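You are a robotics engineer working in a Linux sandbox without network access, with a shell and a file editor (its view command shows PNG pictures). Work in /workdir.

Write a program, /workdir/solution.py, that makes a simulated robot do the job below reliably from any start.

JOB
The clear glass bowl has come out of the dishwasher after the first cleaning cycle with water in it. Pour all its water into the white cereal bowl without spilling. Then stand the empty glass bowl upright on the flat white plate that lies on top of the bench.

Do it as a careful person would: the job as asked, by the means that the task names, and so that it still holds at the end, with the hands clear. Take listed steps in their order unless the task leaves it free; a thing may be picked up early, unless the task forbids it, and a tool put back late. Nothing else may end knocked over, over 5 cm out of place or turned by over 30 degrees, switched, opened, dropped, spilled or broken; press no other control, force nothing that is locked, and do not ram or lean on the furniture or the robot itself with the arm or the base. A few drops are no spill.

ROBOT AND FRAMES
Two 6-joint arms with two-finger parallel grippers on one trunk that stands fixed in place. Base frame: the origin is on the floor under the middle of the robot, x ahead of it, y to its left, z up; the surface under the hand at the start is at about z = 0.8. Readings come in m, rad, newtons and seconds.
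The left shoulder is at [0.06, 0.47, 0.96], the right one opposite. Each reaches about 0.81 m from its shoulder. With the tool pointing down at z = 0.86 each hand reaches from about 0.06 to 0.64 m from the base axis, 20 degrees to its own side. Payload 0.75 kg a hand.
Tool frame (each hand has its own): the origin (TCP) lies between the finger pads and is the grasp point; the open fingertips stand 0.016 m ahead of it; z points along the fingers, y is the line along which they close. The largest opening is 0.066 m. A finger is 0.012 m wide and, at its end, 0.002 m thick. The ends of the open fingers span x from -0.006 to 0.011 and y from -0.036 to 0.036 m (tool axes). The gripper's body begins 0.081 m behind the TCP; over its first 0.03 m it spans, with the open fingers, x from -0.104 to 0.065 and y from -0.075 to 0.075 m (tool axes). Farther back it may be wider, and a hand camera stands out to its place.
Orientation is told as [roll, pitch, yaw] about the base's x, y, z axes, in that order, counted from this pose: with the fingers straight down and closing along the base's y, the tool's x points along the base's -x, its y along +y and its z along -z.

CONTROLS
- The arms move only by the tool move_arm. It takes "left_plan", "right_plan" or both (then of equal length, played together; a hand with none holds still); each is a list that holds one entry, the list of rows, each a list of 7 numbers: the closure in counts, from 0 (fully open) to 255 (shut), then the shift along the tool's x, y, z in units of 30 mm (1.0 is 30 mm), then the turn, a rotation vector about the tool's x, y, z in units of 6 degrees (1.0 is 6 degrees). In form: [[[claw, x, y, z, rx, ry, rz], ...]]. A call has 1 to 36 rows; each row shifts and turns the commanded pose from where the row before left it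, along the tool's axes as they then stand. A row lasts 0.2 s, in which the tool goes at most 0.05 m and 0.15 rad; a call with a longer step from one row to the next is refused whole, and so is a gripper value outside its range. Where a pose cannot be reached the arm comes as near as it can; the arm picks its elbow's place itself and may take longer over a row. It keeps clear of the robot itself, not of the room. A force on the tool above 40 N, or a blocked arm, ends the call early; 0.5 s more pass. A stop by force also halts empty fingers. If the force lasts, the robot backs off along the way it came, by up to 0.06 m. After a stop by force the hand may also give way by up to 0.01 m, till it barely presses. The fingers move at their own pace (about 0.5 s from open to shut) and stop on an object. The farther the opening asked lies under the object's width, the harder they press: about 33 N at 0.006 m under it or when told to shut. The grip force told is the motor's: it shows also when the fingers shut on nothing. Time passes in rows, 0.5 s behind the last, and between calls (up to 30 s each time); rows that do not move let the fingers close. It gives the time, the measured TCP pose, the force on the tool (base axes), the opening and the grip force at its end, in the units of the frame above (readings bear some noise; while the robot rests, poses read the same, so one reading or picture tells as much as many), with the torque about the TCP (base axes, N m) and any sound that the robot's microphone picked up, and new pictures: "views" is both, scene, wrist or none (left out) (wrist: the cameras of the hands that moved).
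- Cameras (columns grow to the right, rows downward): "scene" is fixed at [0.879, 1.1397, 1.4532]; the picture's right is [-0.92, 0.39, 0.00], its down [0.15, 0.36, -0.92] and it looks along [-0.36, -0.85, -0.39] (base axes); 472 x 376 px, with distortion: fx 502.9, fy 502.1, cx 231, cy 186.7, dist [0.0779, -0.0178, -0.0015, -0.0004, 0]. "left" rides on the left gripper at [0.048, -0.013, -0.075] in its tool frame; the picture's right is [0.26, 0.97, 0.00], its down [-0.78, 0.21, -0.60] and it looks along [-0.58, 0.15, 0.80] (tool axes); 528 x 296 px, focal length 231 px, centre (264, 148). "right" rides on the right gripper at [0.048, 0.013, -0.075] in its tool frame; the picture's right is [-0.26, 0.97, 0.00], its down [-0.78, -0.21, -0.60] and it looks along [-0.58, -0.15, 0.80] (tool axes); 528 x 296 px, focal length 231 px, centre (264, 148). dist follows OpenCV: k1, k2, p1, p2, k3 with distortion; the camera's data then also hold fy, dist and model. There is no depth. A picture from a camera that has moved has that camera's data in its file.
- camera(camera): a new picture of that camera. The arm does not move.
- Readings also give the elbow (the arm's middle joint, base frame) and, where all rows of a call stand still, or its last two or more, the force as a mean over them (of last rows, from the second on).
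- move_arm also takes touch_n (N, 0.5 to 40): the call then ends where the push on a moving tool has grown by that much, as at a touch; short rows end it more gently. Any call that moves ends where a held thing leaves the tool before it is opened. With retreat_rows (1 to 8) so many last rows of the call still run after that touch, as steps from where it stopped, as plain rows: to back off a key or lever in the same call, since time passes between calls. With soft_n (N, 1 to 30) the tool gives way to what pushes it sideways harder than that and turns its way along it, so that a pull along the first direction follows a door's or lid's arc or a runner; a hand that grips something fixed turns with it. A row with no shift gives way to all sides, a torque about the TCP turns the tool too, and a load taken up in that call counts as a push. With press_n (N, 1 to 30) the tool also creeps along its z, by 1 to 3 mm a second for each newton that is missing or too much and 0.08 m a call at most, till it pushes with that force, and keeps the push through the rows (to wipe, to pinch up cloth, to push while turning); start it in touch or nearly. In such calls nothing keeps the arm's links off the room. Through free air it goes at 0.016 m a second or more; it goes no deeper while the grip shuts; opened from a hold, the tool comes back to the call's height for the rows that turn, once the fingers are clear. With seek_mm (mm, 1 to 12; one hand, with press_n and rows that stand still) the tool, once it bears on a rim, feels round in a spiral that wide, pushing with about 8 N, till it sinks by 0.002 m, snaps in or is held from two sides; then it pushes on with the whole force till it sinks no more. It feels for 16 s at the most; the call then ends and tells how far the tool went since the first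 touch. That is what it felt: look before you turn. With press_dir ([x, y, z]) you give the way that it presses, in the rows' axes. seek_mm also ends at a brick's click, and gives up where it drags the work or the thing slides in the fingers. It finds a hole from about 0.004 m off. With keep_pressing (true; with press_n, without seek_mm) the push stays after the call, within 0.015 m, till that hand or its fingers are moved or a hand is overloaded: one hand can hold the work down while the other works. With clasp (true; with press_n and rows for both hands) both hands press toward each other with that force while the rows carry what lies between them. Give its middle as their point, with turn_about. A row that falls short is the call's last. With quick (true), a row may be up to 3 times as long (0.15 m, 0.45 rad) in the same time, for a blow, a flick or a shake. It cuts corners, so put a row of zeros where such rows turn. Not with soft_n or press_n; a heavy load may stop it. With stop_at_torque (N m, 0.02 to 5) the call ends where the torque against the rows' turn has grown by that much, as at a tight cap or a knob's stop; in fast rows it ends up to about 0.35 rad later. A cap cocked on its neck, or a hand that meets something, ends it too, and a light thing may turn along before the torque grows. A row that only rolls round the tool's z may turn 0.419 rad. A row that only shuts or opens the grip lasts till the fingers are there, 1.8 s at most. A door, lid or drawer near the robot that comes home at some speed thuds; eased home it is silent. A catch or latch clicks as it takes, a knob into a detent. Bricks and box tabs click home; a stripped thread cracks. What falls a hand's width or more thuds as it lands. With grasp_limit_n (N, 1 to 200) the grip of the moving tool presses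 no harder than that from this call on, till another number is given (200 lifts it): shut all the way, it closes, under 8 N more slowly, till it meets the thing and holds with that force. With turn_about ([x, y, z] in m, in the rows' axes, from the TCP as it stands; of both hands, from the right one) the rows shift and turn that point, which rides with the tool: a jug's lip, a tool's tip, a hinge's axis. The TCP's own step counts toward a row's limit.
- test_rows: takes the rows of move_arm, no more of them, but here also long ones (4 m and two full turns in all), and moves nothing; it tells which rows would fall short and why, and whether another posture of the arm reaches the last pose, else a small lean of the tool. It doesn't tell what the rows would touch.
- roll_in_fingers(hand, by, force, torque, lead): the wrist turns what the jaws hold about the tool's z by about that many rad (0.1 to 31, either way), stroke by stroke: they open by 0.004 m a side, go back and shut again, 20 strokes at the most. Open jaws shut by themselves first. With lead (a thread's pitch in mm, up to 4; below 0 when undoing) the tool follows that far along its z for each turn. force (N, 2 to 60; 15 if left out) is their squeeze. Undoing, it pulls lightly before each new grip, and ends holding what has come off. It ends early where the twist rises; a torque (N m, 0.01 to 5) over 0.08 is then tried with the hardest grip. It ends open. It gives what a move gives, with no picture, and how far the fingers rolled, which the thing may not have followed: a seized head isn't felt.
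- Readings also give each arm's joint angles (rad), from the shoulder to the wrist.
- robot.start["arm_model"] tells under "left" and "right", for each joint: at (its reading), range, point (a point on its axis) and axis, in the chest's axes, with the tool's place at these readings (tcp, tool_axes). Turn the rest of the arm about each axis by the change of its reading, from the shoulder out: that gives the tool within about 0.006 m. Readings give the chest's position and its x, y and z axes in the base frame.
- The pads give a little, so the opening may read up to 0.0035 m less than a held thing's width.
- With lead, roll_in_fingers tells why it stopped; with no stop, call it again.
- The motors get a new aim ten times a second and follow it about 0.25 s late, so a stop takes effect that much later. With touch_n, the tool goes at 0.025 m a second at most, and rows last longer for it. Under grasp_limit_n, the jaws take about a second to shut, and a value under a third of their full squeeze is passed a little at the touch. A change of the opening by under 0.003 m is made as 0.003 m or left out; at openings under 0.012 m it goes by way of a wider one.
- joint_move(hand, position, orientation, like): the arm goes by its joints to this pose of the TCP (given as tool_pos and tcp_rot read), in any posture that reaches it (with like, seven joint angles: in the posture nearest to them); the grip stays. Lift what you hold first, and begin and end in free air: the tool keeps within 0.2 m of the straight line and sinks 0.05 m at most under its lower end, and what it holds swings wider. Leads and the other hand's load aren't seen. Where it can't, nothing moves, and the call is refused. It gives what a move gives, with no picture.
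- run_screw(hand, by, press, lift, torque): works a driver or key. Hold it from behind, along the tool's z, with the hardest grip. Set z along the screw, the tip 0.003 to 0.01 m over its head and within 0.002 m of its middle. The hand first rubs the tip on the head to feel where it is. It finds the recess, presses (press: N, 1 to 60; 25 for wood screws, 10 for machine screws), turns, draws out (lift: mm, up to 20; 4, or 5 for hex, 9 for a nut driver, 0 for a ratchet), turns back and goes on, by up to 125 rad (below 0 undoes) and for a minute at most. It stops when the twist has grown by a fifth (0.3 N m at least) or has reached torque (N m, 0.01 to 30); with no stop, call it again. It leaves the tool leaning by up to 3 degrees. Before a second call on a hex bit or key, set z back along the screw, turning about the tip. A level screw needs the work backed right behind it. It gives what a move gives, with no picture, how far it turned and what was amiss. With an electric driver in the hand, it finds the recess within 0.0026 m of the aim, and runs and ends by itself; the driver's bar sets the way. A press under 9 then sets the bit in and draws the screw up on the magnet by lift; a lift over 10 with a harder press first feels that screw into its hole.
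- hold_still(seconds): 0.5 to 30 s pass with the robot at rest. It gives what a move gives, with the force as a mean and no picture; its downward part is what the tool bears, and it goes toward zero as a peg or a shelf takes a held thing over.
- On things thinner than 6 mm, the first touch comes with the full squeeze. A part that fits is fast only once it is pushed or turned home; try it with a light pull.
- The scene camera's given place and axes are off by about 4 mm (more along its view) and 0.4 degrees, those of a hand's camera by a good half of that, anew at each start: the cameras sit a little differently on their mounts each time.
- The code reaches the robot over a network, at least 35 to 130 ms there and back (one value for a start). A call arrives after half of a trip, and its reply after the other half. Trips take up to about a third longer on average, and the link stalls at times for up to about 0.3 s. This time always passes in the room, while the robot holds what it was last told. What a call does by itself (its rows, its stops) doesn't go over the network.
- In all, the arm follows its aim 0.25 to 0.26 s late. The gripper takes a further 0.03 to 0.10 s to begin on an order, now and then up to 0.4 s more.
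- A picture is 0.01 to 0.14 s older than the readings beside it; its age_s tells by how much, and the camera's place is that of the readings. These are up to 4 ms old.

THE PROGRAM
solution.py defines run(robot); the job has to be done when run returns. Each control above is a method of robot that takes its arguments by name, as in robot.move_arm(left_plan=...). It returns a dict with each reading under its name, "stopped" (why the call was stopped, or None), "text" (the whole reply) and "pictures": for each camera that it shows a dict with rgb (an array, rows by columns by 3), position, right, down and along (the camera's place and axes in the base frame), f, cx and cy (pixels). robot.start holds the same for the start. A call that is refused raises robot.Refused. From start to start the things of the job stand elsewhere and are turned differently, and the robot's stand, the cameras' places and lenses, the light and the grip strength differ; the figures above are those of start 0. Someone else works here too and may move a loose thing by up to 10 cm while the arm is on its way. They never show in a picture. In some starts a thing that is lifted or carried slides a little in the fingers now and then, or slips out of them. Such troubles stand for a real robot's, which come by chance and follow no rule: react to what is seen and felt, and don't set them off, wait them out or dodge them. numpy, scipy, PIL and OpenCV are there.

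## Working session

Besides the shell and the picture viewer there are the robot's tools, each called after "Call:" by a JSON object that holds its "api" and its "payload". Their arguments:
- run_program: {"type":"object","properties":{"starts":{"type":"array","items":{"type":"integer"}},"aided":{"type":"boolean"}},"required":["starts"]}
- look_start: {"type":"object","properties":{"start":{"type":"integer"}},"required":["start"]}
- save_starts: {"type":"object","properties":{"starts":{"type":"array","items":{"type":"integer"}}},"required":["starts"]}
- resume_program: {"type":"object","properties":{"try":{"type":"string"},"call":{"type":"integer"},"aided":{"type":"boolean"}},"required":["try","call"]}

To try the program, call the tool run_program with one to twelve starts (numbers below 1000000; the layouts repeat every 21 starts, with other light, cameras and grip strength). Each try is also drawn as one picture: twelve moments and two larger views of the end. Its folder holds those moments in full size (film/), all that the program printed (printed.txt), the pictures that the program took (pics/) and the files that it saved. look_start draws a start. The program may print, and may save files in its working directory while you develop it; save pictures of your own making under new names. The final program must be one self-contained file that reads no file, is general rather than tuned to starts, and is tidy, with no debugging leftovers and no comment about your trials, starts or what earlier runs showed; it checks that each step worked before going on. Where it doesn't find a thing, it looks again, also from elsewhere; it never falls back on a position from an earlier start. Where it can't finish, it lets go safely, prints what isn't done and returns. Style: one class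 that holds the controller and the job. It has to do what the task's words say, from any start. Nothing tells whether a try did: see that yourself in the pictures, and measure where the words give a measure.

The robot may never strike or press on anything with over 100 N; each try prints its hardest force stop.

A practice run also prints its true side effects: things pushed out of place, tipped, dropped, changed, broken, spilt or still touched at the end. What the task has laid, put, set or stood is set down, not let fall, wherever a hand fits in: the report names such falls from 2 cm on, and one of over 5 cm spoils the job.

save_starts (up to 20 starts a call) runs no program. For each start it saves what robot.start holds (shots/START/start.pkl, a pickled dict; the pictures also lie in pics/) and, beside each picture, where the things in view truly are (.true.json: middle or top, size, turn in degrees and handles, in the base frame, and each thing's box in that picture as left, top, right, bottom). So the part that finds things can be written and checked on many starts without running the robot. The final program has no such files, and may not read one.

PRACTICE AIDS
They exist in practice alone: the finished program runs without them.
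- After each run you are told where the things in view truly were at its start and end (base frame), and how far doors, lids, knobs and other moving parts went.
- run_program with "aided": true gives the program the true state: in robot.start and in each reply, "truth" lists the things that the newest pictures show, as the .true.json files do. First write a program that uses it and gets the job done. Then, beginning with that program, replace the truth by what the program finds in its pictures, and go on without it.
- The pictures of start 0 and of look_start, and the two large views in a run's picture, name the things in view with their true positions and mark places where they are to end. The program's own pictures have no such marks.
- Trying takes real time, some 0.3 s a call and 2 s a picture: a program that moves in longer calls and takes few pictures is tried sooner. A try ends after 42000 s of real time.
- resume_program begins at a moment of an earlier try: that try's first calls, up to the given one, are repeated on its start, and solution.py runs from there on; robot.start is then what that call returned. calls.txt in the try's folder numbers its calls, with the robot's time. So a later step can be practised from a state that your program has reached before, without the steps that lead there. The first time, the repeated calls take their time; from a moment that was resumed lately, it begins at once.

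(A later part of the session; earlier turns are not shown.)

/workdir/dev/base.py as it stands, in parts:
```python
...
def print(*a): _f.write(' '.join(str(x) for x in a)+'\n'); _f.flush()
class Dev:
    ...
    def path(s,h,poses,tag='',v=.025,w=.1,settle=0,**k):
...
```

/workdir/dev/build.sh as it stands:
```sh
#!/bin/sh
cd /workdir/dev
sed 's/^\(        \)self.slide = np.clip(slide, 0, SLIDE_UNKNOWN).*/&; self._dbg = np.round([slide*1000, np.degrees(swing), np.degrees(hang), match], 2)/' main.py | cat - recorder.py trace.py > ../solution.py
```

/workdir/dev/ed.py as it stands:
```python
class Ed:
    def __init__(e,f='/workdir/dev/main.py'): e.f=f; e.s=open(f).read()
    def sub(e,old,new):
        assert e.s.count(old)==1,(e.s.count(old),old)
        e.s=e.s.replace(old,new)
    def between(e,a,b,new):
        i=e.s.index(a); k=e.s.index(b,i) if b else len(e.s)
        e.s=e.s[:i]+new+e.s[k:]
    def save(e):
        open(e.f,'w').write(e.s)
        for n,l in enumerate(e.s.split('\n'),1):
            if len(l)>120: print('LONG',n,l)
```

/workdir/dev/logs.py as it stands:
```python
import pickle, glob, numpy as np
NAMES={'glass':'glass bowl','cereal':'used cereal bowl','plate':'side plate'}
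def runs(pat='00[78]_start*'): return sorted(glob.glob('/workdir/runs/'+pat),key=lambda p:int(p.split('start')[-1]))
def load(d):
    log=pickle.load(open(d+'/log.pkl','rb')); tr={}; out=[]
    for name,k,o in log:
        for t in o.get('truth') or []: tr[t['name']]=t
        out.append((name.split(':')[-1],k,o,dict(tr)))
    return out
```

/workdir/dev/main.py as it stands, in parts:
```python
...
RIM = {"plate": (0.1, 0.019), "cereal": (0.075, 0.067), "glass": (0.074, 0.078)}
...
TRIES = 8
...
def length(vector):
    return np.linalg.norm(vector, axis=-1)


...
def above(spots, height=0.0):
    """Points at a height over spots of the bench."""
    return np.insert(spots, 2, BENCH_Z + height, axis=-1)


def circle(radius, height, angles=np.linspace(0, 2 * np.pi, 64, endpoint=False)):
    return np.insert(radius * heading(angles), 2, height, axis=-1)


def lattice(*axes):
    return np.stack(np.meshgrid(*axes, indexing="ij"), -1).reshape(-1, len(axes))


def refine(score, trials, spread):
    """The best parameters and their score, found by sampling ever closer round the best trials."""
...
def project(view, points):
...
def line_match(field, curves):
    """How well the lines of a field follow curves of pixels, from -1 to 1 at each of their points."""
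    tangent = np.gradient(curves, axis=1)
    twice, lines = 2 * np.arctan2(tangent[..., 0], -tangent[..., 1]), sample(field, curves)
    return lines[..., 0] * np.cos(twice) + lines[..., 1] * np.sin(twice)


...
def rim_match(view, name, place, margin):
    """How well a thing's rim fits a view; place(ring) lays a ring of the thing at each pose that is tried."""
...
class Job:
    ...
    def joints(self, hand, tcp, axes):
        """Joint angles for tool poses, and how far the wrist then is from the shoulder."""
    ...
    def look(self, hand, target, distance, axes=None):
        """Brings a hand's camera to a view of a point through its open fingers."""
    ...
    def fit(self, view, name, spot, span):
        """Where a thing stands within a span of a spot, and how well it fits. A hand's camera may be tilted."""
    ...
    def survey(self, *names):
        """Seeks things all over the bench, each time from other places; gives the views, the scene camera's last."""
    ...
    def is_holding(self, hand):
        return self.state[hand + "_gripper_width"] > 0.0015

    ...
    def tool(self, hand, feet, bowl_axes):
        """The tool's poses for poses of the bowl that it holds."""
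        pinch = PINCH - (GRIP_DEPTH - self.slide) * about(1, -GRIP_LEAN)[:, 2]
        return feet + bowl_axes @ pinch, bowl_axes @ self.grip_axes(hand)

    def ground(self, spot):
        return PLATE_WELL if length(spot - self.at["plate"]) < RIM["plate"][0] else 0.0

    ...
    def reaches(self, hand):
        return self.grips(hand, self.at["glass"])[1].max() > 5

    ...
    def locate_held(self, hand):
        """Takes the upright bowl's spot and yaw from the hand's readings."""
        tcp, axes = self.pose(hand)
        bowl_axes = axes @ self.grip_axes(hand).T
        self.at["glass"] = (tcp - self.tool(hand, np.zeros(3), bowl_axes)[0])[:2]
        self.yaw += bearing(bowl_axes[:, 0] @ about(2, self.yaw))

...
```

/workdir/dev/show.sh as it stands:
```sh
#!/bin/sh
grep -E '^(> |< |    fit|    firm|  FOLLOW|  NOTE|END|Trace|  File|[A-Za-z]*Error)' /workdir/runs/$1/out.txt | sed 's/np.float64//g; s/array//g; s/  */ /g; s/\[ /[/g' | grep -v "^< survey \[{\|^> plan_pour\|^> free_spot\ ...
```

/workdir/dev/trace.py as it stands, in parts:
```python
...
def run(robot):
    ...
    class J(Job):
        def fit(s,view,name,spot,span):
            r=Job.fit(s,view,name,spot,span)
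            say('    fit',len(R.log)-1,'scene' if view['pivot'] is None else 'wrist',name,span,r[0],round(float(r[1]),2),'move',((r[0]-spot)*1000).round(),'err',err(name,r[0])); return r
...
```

```bash
cd /workdir/dev; python3 - <<'EOF'
from ed import Ed
e=Ed()
e.sub('''        """Leads the tool through poses; tells whether it got through them all.

        The elbow moves slowly near full stretch, where its friction would read as a large force on the tool.
        """''','''        """Leads the tool through poses; tells whether it got through them all."""''')
e.sub('''            q, reach = self.joints(hand, np.array([p, p_next]), np.array([r, r_next]))
            bending = abs(q[1, 2] - q[0, 2]) / max(0.02, 2.2 * (0.578 - reach.max()))
            count = int(np.ceil(max(1, length(p_next - p) / step, length(spin) / 0.14, bending)))
''','''            count = int(np.ceil(max(1, length(p_next - p) / step, length(spin) / 0.14)))
''')
e.between('    def fit(self, view','    def survey(','''    def fit(self, view, name, spot, span, pinched_at=None):
        """Where a thing stands within a span of a spot, and how well it fits. A hand's camera may be tilted.

        With a bearing at which the glass bowl is to be pinched, its rim has to show clearly just there.
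        """
        riding = view["pivot"] is not None
        pivot = view["pivot"] if riding else np.zeros(3)
        base = self.ground(spot) if name == "glass" else 0.0

        def placing(trials):
            tilt = Rotation.from_rotvec(np.insert(trials[:, 2:], 2, 0, axis=1)).as_matrix()
            feet = above(spot + trials[:, None, :2], base) - pivot
            return lambda ring: pivot + (feet + ring) @ tilt

        def score(trials):
            match = rim_match(view, name, placing(trials), 0.004 if riding else 0.008)
            if name == "glass":
                match -= 2 * length(trials[:, 2:]) ** 2 + (length(spot + trials[:, :2] - self.at["cereal"]) < 0.125)
            return match - length(trials[:, 2:]) ** 2

        steps = np.arange(-span, span + 0.001, 0.004 if name == "glass" else 0.008)
        best, match = refine(score, lattice(steps, steps, [0], [0]), [0.004, 0.004, 0.04 * riding, 0.04 * riding])
        if pinched_at is not None:
            arc = placing(best[None])(circle(*RIM[name], pinched_at + np.radians(np.arange(-30, 31, 5))))
            match *= line_match(view["lines"], project(view, arc)).mean() > 0.23
        return spot + best[:2], match

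''')
e.sub('''            spot, match = self.fit(view, "glass", self.at["glass"], 0.016)
''','''            spot, match = self.fit(view, "glass", self.at["glass"], 0.016, self.yaw + np.pi)
''')
e.sub('''            view = self.look(hand, above(guess, self.ground(guess) + RIM["glass"][1]), 0.22 + attempt % 2 / 25, axes)
''','''            distance = 0.3 if lost else 0.22
            view = self.look(hand, above(guess, self.ground(guess) + RIM["glass"][1]), distance, axes)
''')
e.sub('''        for attempt in range(TRIES):
            if not self.reaches(hand) and''','''        lost = False
        for _ in range(TRIES):
            if not self.reaches(hand) and''')
e.sub('''                self.at["glass"] = spot
                if length(spot - guess) < 0.035:
                    return view
            elif attempt > 0:
                self.survey("glass")
''','''                self.at["glass"], lost = spot, False
                if length(spot - guess) < 0.035:
                    return view
                continue
            if lost:
                self.survey("glass")
            lost = not lost
''')
e.sub('''        """Carries the bowl upright and low to a spot; tells whether it got there."""
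        for _ in range(3):
''','''        """Carries the bowl upright and low to a spot; tells whether it got there.

        Near full stretch the joints' friction can read as a force that stops the arm. It goes on while it gains way.
        """
        for attempt in range(TRIES):
''')
e.sub('''            self.locate_held(hand)
            if not self.is_holding(hand):
                break
''','''            self.locate_held(hand)
            gained = length(goal - start) - length(goal - self.at["glass"])
            if not self.is_holding(hand) or attempt > 1 and gained < 0.003:
                break
''')
e.save()
EOF
sed -i 's/def fit(s,view,name,spot,span):/def fit(s,view,name,spot,span,*a):/; s/r=Job.fit(s,view,name,spot,span)/r=Job.fit(s,view,name,spot,span,*a)/' trace.py; ./build.sh; python3 -c "import ast;ast.parse(open('../solution.py').read())"; sed -n '/def find_glass/,/def has_water/p' main.py
```

```text
    def find_glass(self, hand, wanted):
        """Looks at the standing glass bowl from nearby, following or seeking it if it is not where it was."""
        lost = False
        for _ in range(TRIES):
            if not self.reaches(hand) and self.reaches(OTHER[hand]):
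                hand = OTHER[hand]
            guess = self.at["glass"]
            axes = about(2, self.best_yaw(hand, guess, wanted)) @ self.grip_axes(hand)
            distance = 0.3 if lost else 0.22
            view = self.look(hand, above(guess, self.ground(guess) + RIM["glass"][1]), distance, axes)
            spot, match = self.fit(view, "glass", guess, 0.12)
            if match > (0.26 if length(spot - guess) < 0.06 else 0.38):
                self.at["glass"], lost = spot, False
                if length(spot - guess) < 0.035:
                    return view
                continue
            if lost:
                self.survey("glass")
            lost = not lost
        raise RuntimeError("the glass bowl was not found standing upright")

    def has_water(self, view):
```

Call:
{"api": "run_program", "payload": {"starts": [11,3,8,10,16,17,18,19,41,42,43,51], "aided": true}}

```text
start 11: the program ran to its end; ended at 99 s after 46 calls; force stops 4, the hardest at 40 N; side effects: none; picture: runs/028_start11/film.png
truly, at the start (base frame, m): glass bowl middle [0.579, 0.0, 0.84], turned -90.0 degrees; used cereal bowl middle [0.489, 0.191, 0.834], turned 2.0 degrees; side plate middle [0.527, -0.243, 0.81], turned 88.0 degrees; used mug middle [0.4, -0.468, 0.847], turned -90.0 degrees
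truly, at the end (base frame, m): glass bowl middle [0.531, -0.244, 0.846], turned -148.0 degrees; used cereal bowl middle [0.489, 0.191, 0.834], turned 2.0 degrees; side plate middle [0.527, -0.243, 0.81], turned 88.0 degrees; used mug middle [0.4, -0.468, 0.847], turned -90.0 degrees
truly, parts that move: kitchen scale tare button slides from 0 (shut) to 2 (open) mm: -0 at the start, -0 to -0 on the way, -0 at the end; right bench drawer slides from 0 (shut) to 420 (open) mm: 0 at the start, 0 to 0 on the way, 0 at the end

start 3: the program ran to its end; ended at 133 s after 66 calls; force stops 0; side effects: none; picture: runs/028_start3/film.png
truly, at the start (base frame, m): glass bowl middle [0.48, 0.085, 0.84], turned -90.0 degrees; used cereal bowl middle [0.444, 0.328, 0.834], turned 97.0 degrees; side plate middle [0.493, -0.17, 0.81], turned 109.0 degrees
truly, at the end (base frame, m): glass bowl middle [0.5, -0.172, 0.846], turned -159.0 degrees; used cereal bowl middle [0.445, 0.329, 0.834], turned 95.0 degrees; side plate middle [0.493, -0.17, 0.81], turned 109.0 degrees; used mug middle [0.4, -0.518, 0.847], turned -90.0 degrees
truly, parts that move: left bench drawer slides from 0 (shut) to 420 (open) mm: 0 at the start, 0 to 0 on the way, 0 at the end; right bench drawer slides from 0 (shut) to 420 (open) mm: 0 at the start, 0 to 0 on the way, 0 at the end; kitchen scale tare button slides from 0 (shut) to 2 (open) mm: -0 at the start, -0 to -0 on the way, -0 at the end

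start 8: the program ran to its end; ended at 126 s after 64 calls; force stops 0; side effects: none; picture: runs/028_start8/film.png
truly, at the start (base frame, m): glass bowl middle [0.446, 0.052, 0.84], turned 141.0 degrees; used cereal bowl middle [0.432, 0.318, 0.834], turned 126.0 degrees; side plate middle [0.451, -0.278, 0.81], turned -156.0 degrees
truly, at the end (base frame, m): glass bowl middle [0.455, -0.282, 0.846], turned 23.0 degrees; used cereal bowl middle [0.432, 0.318, 0.834], turned 126.0 degrees; side plate middle [0.451, -0.278, 0.81], turned -156.0 degrees; used mug middle [0.4, -0.518, 0.847], turned -90.0 degrees
truly, parts that move: left bench drawer slides from 0 (shut) to 420 (open) mm: 0 at the start, 0 to 0 on the way, 0 at the end; right bench drawer slides from 0 (shut) to 420 (open) mm: 0 at the start, 0 to 0 on the way, 0 at the end

start 10: the program ran to its end; ended at 99 s after 43 calls; force stops 0; side effects: none; picture: runs/028_start10/film.png
truly, at the start (base frame, m): glass bowl middle [0.333, -0.092, 0.84], turned -90.0 degrees; used cereal bowl middle [0.37, 0.148, 0.834], turned -124.0 degrees; side plate middle [0.457, -0.321, 0.81], turned 165.0 degrees; used mug middle [0.35, -0.568, 0.847], turned -90.0 degrees
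truly, at the end (base frame, m): glass bowl middle [0.457, -0.338, 0.846], turned 162.0 degrees; used cereal bowl middle [0.37, 0.148, 0.834], turned -124.0 degrees; side plate middle [0.457, -0.321, 0.81], turned 165.0 degrees; used mug middle [0.35, -0.568, 0.847], turned -90.0 degrees
truly, parts that move: right bench drawer slides from 0 (shut) to 420 (open) mm: 0 at the start, 0 to 0 on the way, 0 at the end; kitchen scale tare button slides from 0 (shut) to 2 (open) mm: -0 at the start, -0 to -0 on the way, -0 at the end

start 16: the program ran to its end; ended at 102 s after 54 calls; force stops 0; side effects: none; picture: runs/028_start16/film.png
truly, at the start (base frame, m): glass bowl middle [0.479, 0.038, 0.84], turned -177.0 degrees; used cereal bowl middle [0.482, 0.239, 0.834], turned 60.0 degrees; side plate middle [0.505, -0.2, 0.81], turned 114.0 degrees
truly, at the end (base frame, m): glass bowl middle [0.505, -0.194, 0.846], turned 97.0 degrees; used cereal bowl middle [0.482, 0.239, 0.834], turned 60.0 degrees; side plate middle [0.505, -0.2, 0.81], turned 114.0 degrees; used mug middle [0.4, -0.518, 0.847], turned -90.0 degrees
truly, parts that move: left bench drawer slides from 0 (shut) to 420 (open) mm: 0 at the start, 0 to 0 on the way, 0 at the end; kitchen scale tare button slides from 0 (shut) to 2 (open) mm: -0 at the start, -0 to -0 on the way, -0 at the end

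start 17: the program ran to its end; ended at 111 s after 51 calls; force stops 0; side effects: none; picture: runs/028_start17/film.png
truly, at the start (base frame, m): glass bowl middle [0.414, 0.006, 0.84], turned 170.0 degrees; used cereal bowl middle [0.347, 0.22, 0.834], turned -53.0 degrees; side plate middle [0.434, -0.305, 0.81], turned 95.0 degrees
truly, at the end (base frame, m): glass bowl middle [0.442, -0.313, 0.846], turned 41.0 degrees; used cereal bowl middle [0.347, 0.22, 0.834], turned -53.0 degrees; side plate middle [0.434, -0.305, 0.81], turned 95.0 degrees; used mug middle [0.35, -0.518, 0.847], turned -90.0 degrees
truly, parts that move: kitchen scale tare button slides from 0 (shut) to 2 (open) mm: -0 at the start, -0 to -0 on the way, -0 at the end

start 18: the program ran to its end; ended at 115 s after 55 calls; force stops 0; side effects: none; picture: runs/028_start18/film.png
truly, at the start (base frame, m): glass bowl middle [0.412, -0.026, 0.84], turned 149.0 degrees; used cereal bowl middle [0.391, 0.194, 0.834], turned -70.0 degrees; side plate middle [0.447, -0.346, 0.81], turned -118.0 degrees
truly, at the end (base frame, m): glass bowl middle [0.452, -0.347, 0.846], turned 14.0 degrees; used cereal bowl middle [0.391, 0.194, 0.834], turned -70.0 degrees; side plate middle [0.447, -0.346, 0.81], turned -118.0 degrees; used mug middle [0.4, -0.568, 0.847], turned -90.0 degrees
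truly, parts that move: left bench drawer slides from 0 (shut) to 420 (open) mm: 0 at the start, 0 to 0 on the way, 0 at the end; right bench drawer slides from 0 (shut) to 420 (open) mm: 0 at the start, 0 to 0 on the way, 0 at the end; kitchen scale tare button slides from 0 (shut) to 2 (open) mm: -0 at the start, -0 to -0 on the way, -0 at the end

start 19: the program ran to its end; ended at 97 s after 44 calls; force stops 0; side effects: none; picture: runs/028_start19/film.png
truly, at the start (base frame, m): glass bowl middle [0.323, -0.024, 0.84], turned -146.0 degrees; used cereal bowl middle [0.425, 0.214, 0.834], turned 41.0 degrees; side plate middle [0.367, -0.339, 0.81], turned 93.0 degrees; used mug middle [0.35, -0.518, 0.847], turned -90.0 degrees
truly, at the end (base frame, m): glass bowl middle [0.382, -0.352, 0.846], turned 62.0 degrees; used cereal bowl middle [0.425, 0.214, 0.834], turned 41.0 degrees; side plate middle [0.367, -0.339, 0.81], turned 93.0 degrees; used mug middle [0.35, -0.518, 0.847], turned -90.0 degrees
truly, parts that move: left bench drawer slides from 0 (shut) to 420 (open) mm: 0 at the start, 0 to 0 on the way, 0 at the end; right bench drawer slides from 0 (shut) to 420 (open) mm: 0 at the start, 0 to 0 on the way, 0 at the end; kitchen scale tare button slides from 0 (shut) to 2 (open) mm: -0 at the start, -0 to -0 on the way, -0 at the end

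start 41: the program ran to its end; ended at 151 s after 67 calls; force stops 0; side effects: none; picture: runs/028_start41/film.png
truly, at the start (base frame, m): glass bowl middle [0.43, -0.177, 0.84], turned -90.0 degrees; used cereal bowl middle [0.316, 0.045, 0.834], turned -105.0 degrees; side plate middle [0.462, -0.384, 0.81], turned -4.0 degrees; used mug middle [0.35, -0.568, 0.847], turned -90.0 degrees; measuring cup middle [0.574, 0.457, 0.828], turned -125.0 degrees
truly, at the end (base frame, m): glass bowl middle [0.477, -0.397, 0.846], turned 138.0 degrees; used cereal bowl middle [0.316, 0.045, 0.834], turned -105.0 degrees; side plate middle [0.462, -0.384, 0.81], turned -4.0 degrees; used mug middle [0.35, -0.568, 0.847], turned -90.0 degrees
truly, parts that move: spray bottle trigger turns from 0 (shut) to 20 (open) degrees: -0 at the start, -0 to -0 on the way, -0 at the end; kitchen scale tare button slides from 0 (shut) to 2 (open) mm: -0 at the start, -0 to -0 on the way, -0 at the end

start 42: the program ran to its end; ended at 89 s after 42 calls; force stops 0; side effects: none; picture: runs/028_start42/film.png
truly, at the start (base frame, m): glass bowl middle [0.366, 0.075, 0.84], turned 41.0 degrees; used cereal bowl middle [0.498, 0.305, 0.834], turned -93.0 degrees; side plate middle [0.507, -0.241, 0.81], turned -47.0 degrees
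truly, at the end (base frame, m): glass bowl middle [0.506, -0.242, 0.846], turned -62.0 degrees; used cereal bowl middle [0.498, 0.305, 0.834], turned -93.0 degrees; side plate middle [0.507, -0.241, 0.81], turned -47.0 degrees; used mug middle [0.4, -0.468, 0.847], turned -90.0 degrees
truly, parts that move: right bench drawer slides from 0 (shut) to 420 (open) mm: 0 at the start, 0 to 0 on the way, 0 at the end; kitchen scale tare button slides from 0 (shut) to 2 (open) mm: -0 at the start, -0 to -0 on the way, -0 at the end

start 43: the program ran to its end; ended at 195 s after 89 calls; force stops 0; side effects: used bowl was pushed out of place; picture: runs/028_start43/film.png
truly, at the start (base frame, m): glass bowl middle [0.372, -0.08, 0.84], turned 175.0 degrees; used cereal bowl middle [0.351, 0.141, 0.834], turned 162.0 degrees; side plate middle [0.394, -0.338, 0.81], turned 50.0 degrees; used mug middle [0.4, -0.568, 0.847], turned -90.0 degrees
truly, at the end (base frame, m): glass bowl middle [0.392, -0.327, 0.846], turned 46.0 degrees; used cereal bowl middle [0.302, 0.177, 0.834], turned 74.0 degrees; side plate middle [0.394, -0.338, 0.81], turned 50.0 degrees; used mug middle [0.4, -0.568, 0.847], turned -90.0 degrees
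truly, parts that move: left bench drawer slides from 0 (shut) to 420 (open) mm: 0 at the start, 0 to 0 on the way, 0 at the end; right bench drawer slides from 0 (shut) to 420 (open) mm: 0 at the start, 0 to 0 on the way, 0 at the end; kitchen scale tare button slides from 0 (shut) to 2 (open) mm: -0 at the start, -0 to -0 on the way, -0 at the end

start 51: the program ran to its end; ended at 93 s after 43 calls; force stops 0; side effects: none; picture: runs/028_start51/film.png
truly, at the start (base frame, m): glass bowl middle [0.43, 0.031, 0.84], turned -90.0 degrees; used cereal bowl middle [0.459, 0.235, 0.834], turned -137.0 degrees; side plate middle [0.405, -0.268, 0.81], turned -180.0 degrees
truly, at the end (base frame, m): glass bowl middle [0.406, -0.265, 0.846], turned 146.0 degrees; used cereal bowl middle [0.459, 0.235, 0.834], turned -137.0 degrees; side plate middle [0.405, -0.268, 0.81], turned -180.0 degrees; used mug middle [0.35, -0.468, 0.847], turned -90.0 degrees
truly, parts that move: kitchen scale tare button slides from 0 (shut) to 2 (open) mm: -0 at the start, -0 to -0 on the way, -0 at the end
```

```bash
cd /workdir/dev; ./show.sh 028_start43 175 130 | tail -n +3; python3 t6.py 028_start43 | cut -c1-130 | head -50
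```

```text
 fit 7 scene cereal 0.05 [0.351 0.145] 0.54 move [-19. -15.] err [-0. 4.]
< survey ('plate', ([0.405, -0.32 ]), ([11., 18.])) ('cereal', ([0.37, 0.16]), ([19., 19.])) ('glass', ([0.365, -0.075]), ([-7., 5.]))
< plan_pour (46, ([15., 45., 75.]))
< plan_pour (-115, ([-6., -36., 0.]))
> measure left cereal t 13.0
 fit 8 wrist cereal 0.12 [0.37 0.146] 0.93 move [-0. -14.] err [19. 5.]
 fit 9 scene cereal 0.04 [0.351 0.145] 0.54 move [-19. -1.] err [0. 4.]
< measure ('plate', ([0.405, -0.32 ]), ([11., 18.])) ('cereal', ([0.363, 0.149]), ([12., 8.])) ('glass', ([0.365, -0.075]), ([-7., 5.]))
 fit 9 scene cereal 0.11 [0.351 0.145] 0.54 move [-0. -0.] err [0. 4.]
< plan_pour (43, ([13., 43., 75.]))
< free_spot [0.41 -0.085]
> take left 0.233 t 16.9
 fit 10 wrist glass 0.12 [0.371 -0.086] 0.55 move [6. -11.] err [-1. -6.]
 fit 11 wrist glass 0.016 [0.366 -0.087] 0.37 move [-5. -1.] err [-6. -7.]
 fit 11 wrist glass 0.1 [0.364 -0.087] 0.37 move [-6. -1.] err [-8. -7.]
 fit 12 wrist glass 0.016 [0.361 -0.096] 0.44 move [-5. -9.] err [-11. -16.]
 fit 12 wrist glass 0.1 [0.361 -0.096] 0.44 move [-5. -9.] err [-11. -16.]
 firm 16 left True slide 7 [7.15 2.13 1.03 0.59] w 0.0057 32.4 droop [-3. 8. -33.] ctr [0.37, -0.071, 0.844] tilt 7 tool [26. 62. 24.]
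< take True
> pour left [0.233 0.757 1.309] t 28.6
> carry left [0.358 -0.029] 0.233 t 28.6
 firm 17 left True slide 5 [5.25 4.87 -0.01 0.55] w 0.0057 33.1 droop [-1. 2. -25.] ctr [0.353, -0.006, 0.857] tilt 9 tool [28. 58. 29.]
 fit 17 scene cereal 0.11 [0.352 0.144] 0.56 move [0. -1.] err [1. 3.]
 firm 18 left True slide 7 [7.37 2.15 -0. 0.58] w 0.0055 32.9 droop [-1. 3. -10.] ctr [0.241, 0.114, 0.953] tilt 40 tool [15. 51. 22.]
 fit 18 scene cereal 0.11 [0.34 0.156] 0.53 move [-11. 11.] err [0. 4.]
< has_moved True
< pour False
> put_aside left t 41.4
> set_down left t 41.4
< put_aside 
 fit 23 scene cereal 0.11 [0.34 0.156] 0.53 move [0. 0.] err [0. 4.]
< plan_pour (53, ([13., 43., 75.]))
< free_spot [0.41 -0.085]
> take left 0.232 t 47.3
 fit 24 wrist glass 0.12 [0.364 -0.018] 0.48 move [6. 11.] err [9. -7.]
 fit 25 wrist glass 0.016 [0.364 -0.028] 0.4 move [-1. -9.] err [9. -17.]
 fit 25 wrist glass 0.1 [0.364 -0.028] 0.4 move [-1. -9.] err [9. -17.]
 fit 26 wrist glass 0.016 [0.357 -0.029] 0.33 move [-6. -2.] err [2. -18.]
 fit 26 wrist glass 0.1 [0.357 -0.029] 0.33 move [-6. -2.] err [2. -18.]
 firm 29 left True slide 5 [5.33 -0.59 0.01 0.58] w 0.0055 33.2 droop [-2. 7. -31.] ctr [0.353, -0.003, 0.847] tilt 7 tool [24. 59. 28.]
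< take True
> pour left [0.232 0.756 1.309] t 56.6
> carry left [0.347 -0.018] 0.232 t 56.6
 firm 30 left True slide 5 [4.55 -0.5 2.41 0.57] w 0.0053 32.8 droop [-0. 4. -24.] ctr [0.343, 0.006, 0.857] tilt 7 tool [25. 58. 27.]
 fit 30 scene cereal 0.11 [0.34 0.156] 0.54 move [-0. -0.] err [0. 4.]
 firm 31 left True slide 5 [5.41 -0.75 0.02 0.62] w 0.0053 33.1 droop [-2. 3. -11.] ctr [0.231, 0.123, 0.952] tilt 39 tool [12. 51. 19.]
 fit 31 scene cereal 0.11 [0.329 0.165] 0.49 move [-11. 9.] err [0. 2.]
< has_moved True
< pour False
> put_aside left t 69.2
> set_down left t 69.2
< put_aside 
 fit 36 scene cereal 0.11 [0.328 0.167] 0.5 move [-1. 2.] err [-1. 4.]
< plan_pour (38, ([23., 53., 75.]))
< free_spot [0.41 -0.085]
> take left 0.403 t 75.1
 fit 37 wrist glass 0.12 [0.359 -0.012] 0.5 move [12. 6.] err [16. -9.]
 fit 38 wrist glass 0.016 [0.356 -0.025] 0.37 move [-3. -13.] err [13. -22.]
 fit 38 wrist glass 0.1 [0.356 -0.025] 0.36 move [-3. -13.] err [13. -22.]
 fit 39 wrist glass 0.016 [0.352 -0.023] 0.3 move [-4. 1.] err [9. -20.]
 fit 39 wrist glass 0.1 [0.351 -0.024] 0.3 move [-4. 1.] err [8. -21.]
 firm 43 left True slide 3 [2.72 -0. 0.03 0.6 ] w 0.004 33.3 droop [-2. 6. -30.] ctr [0.344, 0.003, 0.844] tilt 7 tool [25. 57. 26.]
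< take True
> pour left [0.403 0.926 1.309] t 85.7
> carry left [0.366 -0.007] 0.403 t 85.7
 firm 44 left True slide 3 [3.03 -0.04 0.03 0.61] w 0.004 32.7 droop [-3. 2. -24.] ctr [0.357, 0.014, 0.854] tilt 7 tool [25. 58. 27.]
 fit 44 scene cereal 0.11 [0.329 0.165] 0.5 move [0. -0.] err [0. 2.]
 firm 45 left True slide 4 [4. -3.52 1.81 0.63] w 0.0038 32.8 droop [-2. 3. -16.] ctr [0.227, 0.116, 0.946] tilt 38 tool [16. 51. 17.]
 fit 45 scene cereal 0.11 [0.31 0.173] 0.44 move [-19. 8.] err [-1. 1.]
< has_moved True
< pour False
> put_aside left t 98.1
> set_down left t 98.1
< put_aside 
 fit 50 scene cereal 0.11 [0.311 0.176] 0.44 move [0. 2.] err [-0. 4.]
< plan_pour (55, ([22., 52., 75.]))
< free_spot [0.41 -0.085]
> take left 0.382 t 103.8
 fit 51 wrist glass 0.12 [0.374 -0.003] 0.46 move [8. 4.] err [16. -10.]
 fit 52 wrist glass 0.016 [0.365 -0.009] 0.32 move [-9. -7.] err [7. -16.]
 fit 52 wrist glass 0.1 [0.366 -0.01 ] 0.32 move [-8. -7.] err [8. -17.]
 fit 53 wrist glass 0.016 [0.367 -0.015] 0.32 move [1. -5.] err [9. -22.]
 fit 53 wrist glass 0.1 [0.367 -0.014] 0.32 move [1. -5.] err [9. -21.]
 firm 57 left True slide 2 [1.98 2.19 0.01 0.57] w 0.004 33.5 droop [-2. 8. -30.] ctr [0.361, 0.01, 0.85] tilt 6 tool [25. 58. 22.]
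< take True
> pour left [0.382 0.906 1.309] t 114.1
> carry left [0.344 0.001] 0.382 t 114.1
 firm 58 left True slide 1 [1.31 1.79 0.01 0.56] w 0.004 32.5 droop [-0. 3. -23.] ctr [0.335, 0.024, 0.859] tilt 6 tool [27. 57. 22.]
 fit 58 scene cereal 0.11 [0.311 0.173] 0.48 move [1. 0.] err [0. 1.]
 firm 59 left True slide 3 [2.84 -1.19 0.01 0.59] w 0.004 33.1 droop [0. 2. -14.] ctr [0.208, 0.127, 0.95] tilt 37 tool [16. 51. 13.]
 fit 59 scene cereal 0.11 [0.301 0.179] 0.44 move [-9. 5.] err [-1. 2.]
< pour True
 firm 63 left True slide 1 [0.68 0.98 -0. 0.59] w 0.004 33.3 droop [0. 3. -2.] ctr [0.336, 0.024, 0.878] tilt 6 tool [27. 58. 22.]
> carry left [0.41 -0.085] -0.485 t 139.8
> set_down left t 142.7
 fit 68 wrist glass 0.12 [0.437 -0.049] 0.31 move [27. 36.] err [14. 22.]
 fit 69 wrist glass 0.12 [0.417 -0.047] 0.34 move [-20. 2.] err [-6. 24.]
< has_water False
> measure right plate t 151.7
 fit 71 wrist plate 0.12 [0.391 -0.327] 0.94 move [-14. -7.] err [-3. 11.]
 fit 72 scene plate 0.04 [0.393 -0.335] 0.93 move [3. -8.] err [-1. 3.]
< measure ('plate', ([0.393, -0.329]), ([-1., 9.])) ('cereal', ([0.323, 0.177]), ([21., 0.])) ('glass', ([0.417, -0.047]), ([-6., 24.]))
> take right 0.869 t 159.8
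 fit 73 wrist glass 0.12 [0.417 -0.073] 0.4 move [0. -26.] err [-6. -2.]
 fit 74 wrist glass 0.016 [0.402 -0.076] 0.0 move [-16. -3.] err [23. 49.]
 fit 74 wrist glass 0.1 [0.374 -0.129] 0.26 move [-43. -55.] err [-5. -4.]
< take False
> take right 0.838 t 167.1
 fit 75 wrist glass 0.12 [0.38 -0.134] 0.31 move [-38. -60.] err [1. -9.]
 fit 76 wrist glass 0.12 [0.377 -0.132] 0.44 move [-41. -59.] err [-2. -7.]
 fit 77 wrist glass 0.12 [0.381 -0.13 ] 0.52 move [5. 2.] err [2. -5.]
 fit 78 wrist glass 0.016 [0.375 -0.126] 0.45 move [-6. 4.] err [-4. -1.]
 fit 78 wrist glass 0.1 [0.375 -0.126] 0.45 move [-6. 4.] err [-4. -1.]
 fit 79 wrist glass 0.016 [0.381 -0.129] 0.38 move [6. -3.] err [2. -4.]
 fit 79 wrist glass 0.1 [0.38 -0.13] 0.38 move [5. -4.] err [1. -5.]
 firm 82 right True slide 9 [8.99 3.87 6.59 0.6 ] w 0.0042 33.2 droop [-5. -4. -17.] ctr [0.384, -0.135, 0.868] tilt 4 tool [11. -63. 20.]
< take True
> carry right [0.393 -0.329] -0.778 t 179.4
 fit 83 scene plate 0.11 [0.39 -0.337] 0.79 move [-3. -3.] err [-4. 1.]
 firm 83 right True slide 10 [9.61 3.43 2.58 0.63] w 0.0042 33.4 droop [-3. -0. -1.] ctr [0.385, -0.332, 0.899] tilt 6 tool [10. -60. 19.]
> set_down right t 183.8
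 fit 87 wrist glass 0.12 [0.388 -0.327] 0.47 move [-5. 3.] err [-4. 0.]
 fit 88 scene plate 0.11 [0.394 -0.336] 0.86 move [0. -1.] err [-0. 2.]
END t 194.5 calls 90
028_start43 used cereal bowl call 17 -> 18
     16 follow<follow<take<g         28.6 [0.351 0.141 0.834] fresh [0.221, 0.53]
     17 follow<follow<carry<g        30.7 [0.351 0.141 0.834] fresh [0.195, 0.53]
     18 follow<follow<pour<g         36.1 [0.34  0.152 0.834] fresh [0.219, 0.53]
     19 follow<follow<retrace<pour   41.4 [0.34  0.152 0.834] fresh [0.199, 0.53]
     20 follow<follow<set_down<g     43.8 [0.34  0.152 0.834] fresh [0.198, 0.53]
028_start43 used cereal bowl call 30 -> 31
     29 follow<follow<take<g         56.6 [0.34  0.152 0.834] fresh [0.199, 0.538]
     30 follow<follow<carry<g        58.3 [0.34  0.152 0.834] fresh [0.192, 0.538]
     31 follow<follow<pour<g         63.7 [0.329 0.163 0.834] fresh [0.217, 0.539]
     32 follow<follow<retrace<pour   69.2 [0.329 0.163 0.834] fresh [0.196, 0.539]
     33 follow<follow<set_down<g     71.6 [0.329 0.163 0.834] fresh [0.198, 0.539]
028_start43 used cereal bowl call 44 -> 45
     43 follow<follow<take<g         85.7 [0.329 0.163 0.834] fresh [0.208, 0.547]
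     44 follow<follow<carry<g        87.3 [0.329 0.163 0.834] fresh [0.196, 0.547]
     45 follow<follow<pour<g         92.8 [0.311 0.172 0.834] fresh [0.212, 0.547]
     46 follow<follow<retrace<pour   98.1 [0.311 0.172 0.834] fresh [0.199, 0.547]
     47 follow<follow<set_down<g     100.4 [0.311 0.172 0.834] fresh [0.201, 0.547]
028_start43 used cereal bowl call 58 -> 59
     57 follow<follow<take<g         114.1 [0.311 0.172 0.834] fresh [0.203, 0.553]
     58 follow<follow<carry<g        115.8 [0.311 0.172 0.834] fresh [0.196, 0.553]
     59 follow<follow<pour<g         121.1 [0.302 0.177 0.834] fresh [0.212, 0.553]
     60 follow<follow<pour<g         129.1 [0.302 0.177 0.834] fresh [0.219, 0.553]
     61 follow<follow<pour<g         131.1 [0.302 0.177 0.834] fresh [0.223, 0.553]
028_start43 glass bowl call 73 -> 74
     73 follow<follow<travel<look    165.6 [ 0.423 -0.071  0.84 ] fresh [0.487, 0.154]
     74 follow<follow<take<g         167.1 [ 0.379 -0.125  0.84 ] fresh [0.487, 0.132]
     75 follow<follow<travel<look    168.6 [ 0.379 -0.125  0.84 ] fresh [0.487, 0.164]
     76 follow<follow<travel<look    170.2 [ 0.379 -0.125  0.84 ] fresh [0.487, 0.228]
```

```bash
cd /workdir/dev; ./show.sh 028_start3 175 130 | sed -n '/measure right/,$p'; python3 t6.py 028_start3 | cut -c1-130 | head -30
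```

```text
> measure right plate t 67.2
 fit 38 wrist plate 0.12 [0.508 -0.177] 0.9 move [18. 8.] err [15. -7.]
 fit 39 scene plate 0.04 [0.494 -0.169] 0.94 move [-14. 9.] err [1. 1.]
< measure ('plate', ([0.501, -0.177]), ([8., -7.])) ('cereal', ([0.442, 0.327]), ([-3., -2.])) ('glass', ([0.385, 0.168]), ([-8., -3.]))
< free_spot [0.41 0.035]
> take left -0.893 t 71.6
 fit 41 wrist glass 0.12 [0.396 0.177] 0.53 move [11. 10.] err [3. 6.]
 fit 42 wrist glass 0.016 [0.391 0.177] 0.5 move [-5. -0.] err [-2. 6.]
 fit 42 wrist glass 0.1 [0.391 0.177] 0.5 move [-5. -0.] err [-2. 6.]
 fit 43 wrist glass 0.016 [0.392 0.175] 0.47 move [1. -2.] err [-1. 4.]
 fit 43 wrist glass 0.1 [0.392 0.175] 0.47 move [1. -2.] err [-1. 4.]
 firm 47 left True slide 2 [2.34 -1.58 -0. 0.61] w 0.0053 21.9 droop [-7. 5. -15.] ctr [0.383, 0.176, 0.868] tilt 2 tool [1. 62. 19.]
< take True
> carry left [0.41 0.035] -0.893 t 89.0
> set_down left t 91.2
> take right 0.965 t 96.5
 fit 53 wrist glass 0.12 [0.417 0.026] 0.41 move [7. -9.] err [2. -0.]
 fit 54 wrist glass 0.016 [0.414 0.024] 0.46 move [-3. -2.] err [-1. -2.]
 fit 54 wrist glass 0.1 [0.414 0.023] 0.46 move [-3. -2.] err [-1. -3.]
 fit 55 wrist glass 0.016 [0.415 0.023] 0.42 move [1. -1.] err [-0. -3.]
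 fit 55 wrist glass 0.1 [0.415 0.023] 0.43 move [1. -1.] err [0. -3.]
 firm 59 right True slide 7 [7.14 -2.37 -0. 0.54] w 0.0043 22.2 droop [-4. -6. -28.] ctr [0.416, 0.025, 0.859] tilt 2 tool [4. -67. 17.]
< take True
> carry right [0.501 -0.177] -0.722 t 117.7
 fit 60 scene plate 0.11 [0.494 -0.168] 0.87 move [-0. 1.] err [1. 2.]
 firm 60 right True slide 7 [7.09 0.07 0.84 0.56] w 0.0043 21.8 droop [-5. 1. -2.] ctr [0.493, -0.175, 0.898] tilt 1 tool [7. -58. 23.]
> set_down right t 122.3
 fit 64 wrist glass 0.12 [0.513 -0.174] 0.42 move [12. 3.] err [13. -2.]
 fit 65 scene plate 0.11 [0.494 -0.169] 0.77 move [-0. 0.] err [1. 1.]
END t 132.9 calls 67
```

```bash
cd /workdir/dev; ./show.sh 028_start3 175 130 | sed -n '/take left/,/measure right/p' | head -32; cat > t9.py <<'EOF'
import logs,sys,glob,os,numpy as np,main as M
from scipy.spatial.transform import Rotation
for d in sorted(glob.glob('/workdir/runs/'+sys.argv[1])):
    if not os.path.exists(d+'/log.pkl'): continue
    L=logs.load(d)
    for i,(tag,k,o,tr) in enumerate(L):
        if tag.startswith('follow<follow<pour') and o.get('pictures') and 'glass bowl' in tr:
            a=L[i-1][3]; 
            def rel(tr):
                g,c=tr['glass bowl'],tr['used cereal bowl']; v=np.subtract(g['centre'],c['centre']); return 'dist %.0f z %.0f tilt %s'%(1000*np.hypot(*v[:2]),1000*(g['centre'][2]-.84),g.get('tilt'))
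            print(d[14:].ljust(13),i,'start',rel(a),'| check',rel(tr),'| cereal moved %.0f'%(1000*np.linalg.norm(np.subtract(L[-1][3]['used cereal bowl']['centre'],a['used cereal bowl']['centre']))))
EOF
python3 t9.py '02[458]_start*'; cat t4.py
```

```text
> take left 1.214 t 14.0
 fit 10 wrist glass 0.12 [0.466 0.088] 0.49 move [1. 13.] err [-14. 3.]
 fit 11 wrist glass 0.016 [0.475 0.087] 0.35 move [8. -0.] err [-5. 2.]
 fit 11 wrist glass 0.1 [0.472 0.086] 0.35 move [6. -2.] err [-8. 1.]
 fit 12 wrist glass 0.016 [0.471 0.085] 0.34 move [-3. -2.] err [-9. 0.]
 fit 12 wrist glass 0.1 [0.473 0.088] 0.34 move [-2. 0.] err [-7. 3.]
 firm 15 left True slide 8 [7.85 -4.87 2.28 0.63] w 0.0046 21.9 droop [-4. 5. -32.] ctr [0.468, 0.098, 0.855] tilt 3 tool [9. 63. 23.]
< take True
> pour left [1.214 1.214 0. ] t 23.9
> carry left [0.38 0.161] 1.214 t 23.9
 firm 16 left False slide 28 [30.71 -11.83 0. 0.55] w 0.0043 22.1 droop [1. 1. -20.] ctr [0.382, 0.168, 0.868] tilt 11 tool [8. 65. 30.]
< pour False
> put_aside left t 25.9
> set_down left t 25.9
< put_aside 
 fit 20 scene cereal 0.11 [0.446 0.329] 0.8 move [1. -0.] err [2. 1.]
< plan_pour (70, ([70., 70., 0.]))
< free_spot [0.41 0.065]
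> take left 1.214 t 31.4
 fit 21 wrist glass 0.12 [0.383 0.163] 0.54 move [3. 3.] err [-7. -4.]
 fit 22 wrist glass 0.016 [0.38 0.165] 0.38 move [-3. 1.] err [-10. -2.]
 fit 22 wrist glass 0.1 [0.384 0.163] 0.39 move [0. -0.] err [-6. -4.]
 fit 23 wrist glass 0.016 [0.382 0.164] 0.38 move [2. -1.] err [-8. -3.]
 fit 23 wrist glass 0.1 [0.382 0.164] 0.38 move [2. -1.] err [-8. -3.]
 firm 27 left True slide 3 [2.7 -5.94 0.17 0.59] w 0.004 22.2 droop [-4. 7. -22.] ctr [0.377, 0.177, 0.862] tilt 4 tool [5. 62. 19.]
< take True
> pour left [1.214 1.214 0. ] t 41.0
> carry left [0.38 0.161] 1.214 t 41.0
 firm 28 left True slide 0 [-0.26 -3.15 2.41 0.62] w 0.004 21.9 droop [0. 4. -9.] ctr [0.379, 0.166, 0.873] tilt 3 tool [6. 61. 19.]
 fit 28 scene cereal 0.11 [0.447 0.329] 0.82 move [1. -0.] err [3. 1.]
 firm 29 left True slide 0 [-1.13 -3.15 2.82 0.61] w 0.004 21.9 droop [0. -1. -14.] ctr [0.399, 0.22, 0.934] tilt 29 tool [7. 62. 20.]
 fit 29 scene cereal 0.11 [0.446 0.33 ] 0.82 move [0. 0.] err [2. 2.]
024_start11   32 start dist 175 z 58 tilt 1 | check dist 110 z 111 tilt 30 | cereal moved 0
024_start14   18 start dist 184 z 35 tilt 4 | check dist 117 z 106 tilt 29 | cereal moved 0
024_start20   32 start dist 177 z 58 tilt 1 | check dist 108 z 125 tilt 30 | cereal moved 0
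024_start5    18 start dist 180 z 45 tilt 4 | check dist 116 z 116 tilt 28 | cereal moved 0
024_start7    17 start dist 172 z 32 tilt 4 | check dist 117 z 104 tilt 33 | cereal moved 0
024_start9    18 start dist 175 z 34 tilt 4 | check dist 116 z 98 tilt 29 | cereal moved 0
025_start10   20 start dist 185 z 35 tilt 2 | check dist 117 z 119 tilt 29 | cereal moved 0
025_start11   32 start dist 177 z 62 tilt 4 | check dist 109 z 114 tilt 28 | cereal moved 0
025_start12   17 start dist 183 z 34 tilt 2 | check dist 120 z 104 tilt 29 | cereal moved 0
025_start13   18 start dist 193 z 9 tilt 19 | check dist 121 z 95 tilt 25 | cereal moved 0
025_start15   18 start dist 187 z 25 tilt 3 | check dist 129 z 94 tilt 32 | cereal moved 0
025_start2    18 start dist 190 z 36 tilt 5 | check dist 127 z 111 tilt 28 | cereal moved 0
025_start3    18 start dist 177 z 31 tilt 3 | check dist 119 z 104 tilt 30 | cereal moved 0
025_start4    18 start dist 176 z 27 tilt 1 | check dist 120 z 114 tilt 32 | cereal moved 0
025_start5    18 start dist 178 z 45 tilt 4 | check dist 116 z 111 tilt 28 | cereal moved 0
025_start6    18 start dist 173 z 22 tilt 4 | check dist 121 z 108 tilt 32 | cereal moved 0
025_start7    30 start dist 168 z 22 tilt 3 | check dist 116 z 101 tilt 34 | cereal moved 0
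025_start8    18 start dist 173 z 27 tilt 2 | check dist 116 z 106 tilt 32 | cereal moved 0
028_start10   19 start dist 188 z 34 tilt 2 | check dist 120 z 119 tilt 28 | cereal moved 0
028_start11   21 start dist 172 z 49 tilt 4 | check dist 108 z 103 tilt 32 | cereal moved 0
028_start16   29 start dist 185 z 47 tilt 12 | check dist 111 z 104 tilt 20 | cereal moved 0
028_start17   18 start dist 168 z 25 tilt 3 | check dist 115 z 107 tilt 30 | cereal moved 0
028_start18   30 start dist 179 z 26 tilt 4 | check dist 111 z 103 tilt 28 | cereal moved 0
028_start19   19 start dist 182 z 38 tilt 5 | check dist 118 z 98 tilt 28 | cereal moved 0
028_start3    29 start dist 175 z 33 tilt 3 | check dist 117 z 94 tilt 29 | cereal moved 1
028_start41   42 start dist 171 z 64 tilt 3 | check dist 105 z 126 tilt 28 | cereal moved 0
028_start42   18 start dist 171 z 25 tilt 2 | check dist 116 z 99 tilt 32 | cereal moved 0
028_start43   18 start dist 147 z 17 tilt 9 | check dist 106 z 113 tilt 40 | cereal moved 61
028_start43   31 start dist 146 z 17 tilt 7 | check dist 106 z 112 tilt 39 | cereal moved 45
028_start43   45 start dist 152 z 14 tilt 7 | check dist 101 z 106 tilt 38 | cereal moved 30
028_start43   59 start dist 150 z 19 tilt 6 | check dist 106 z 110 tilt 37 | cereal moved 10
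028_start51   18 start dist 172 z 37 tilt 3 | check dist 110 z 104 tilt 29 | cereal moved 0
028_start8    30 start dist 177 z 31 tilt 3 | check dist 116 z 105 tilt 31 | cereal moved 0
import pickle, numpy as np, time, cv2
import main as M, viz
np.set_printoptions(precision=3, suppress=True, linewidth=160)
D=pickle.load(open('cache.pkl','rb')); S=pickle.load(open('starts.pkl','rb'))
class FR:
    def __init__(s,start): s.start=start
ims=[]
for s in sorted(S):
    E=[e for e in D if e['s']==s and e['tag']=='scan']
    tr={k:np.array(E[-1]['tr'][k]['centre'][:2]) for k in M.RIM}
    class J(M.Job):
        def look(j,hand,*a):
            e=E.pop(0); j.state=dict(e['state'],pictures={e['cam']:e['shot'],'scene':S[s]['pictures']['scene']}); return j.view(e['cam'])
    j=J(FR(S[s])); t=time.time(); j.map_bench(j.survey(*M.RIM)); t1=time.time()-t
    t=time.time(); m,yaws=j.plan_pour('left'); t2=time.time()-t
    t=time.time(); stage=j.pour_start(yaws); h=j.free_spot({'left','right'},[stage,j.at['plate']]); t3=time.time()-t
    print(s,[((j.at[k]-tr[k])*1000).round() for k in M.RIM],'pour',round(m),np.degrees(yaws).round(),'h',h,[j.grips(x,h)[1].max().round() for x in M.SIDE],'reach',j.grips('left',j.at['glass'])[1].max().round(),np.round([t1,t2,t3],2),j.front,stage-[j.front,0])
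    im=np.dstack([j.bare*120+60]*3).astype(np.uint8).copy()
    def px(p): return int((p[1]+.52)/M.CELL),int((p[0]-.2)/M.CELL)
    for k,c in zip(M.RIM,[(255,255,255),(255,255,0),(0,255,255)]): cv2.circle(im,px(tr[k]),int(M.RIM[k][0]/M.CELL),c,1)
    cv2.circle(im,px(h),16,(255,0,0),1); cv2.circle(im,px(stage),16,(0,255,0),1); cv2.putText(im,str(s),(2,12),0,.4,(255,0,255))
    ims.append(cv2.resize(np.pad(im,((2,2),(2,2),(0,0))),None,fx=1.5,fy=1.5))
viz.save('o.png',viz.grid(ims,3))
```

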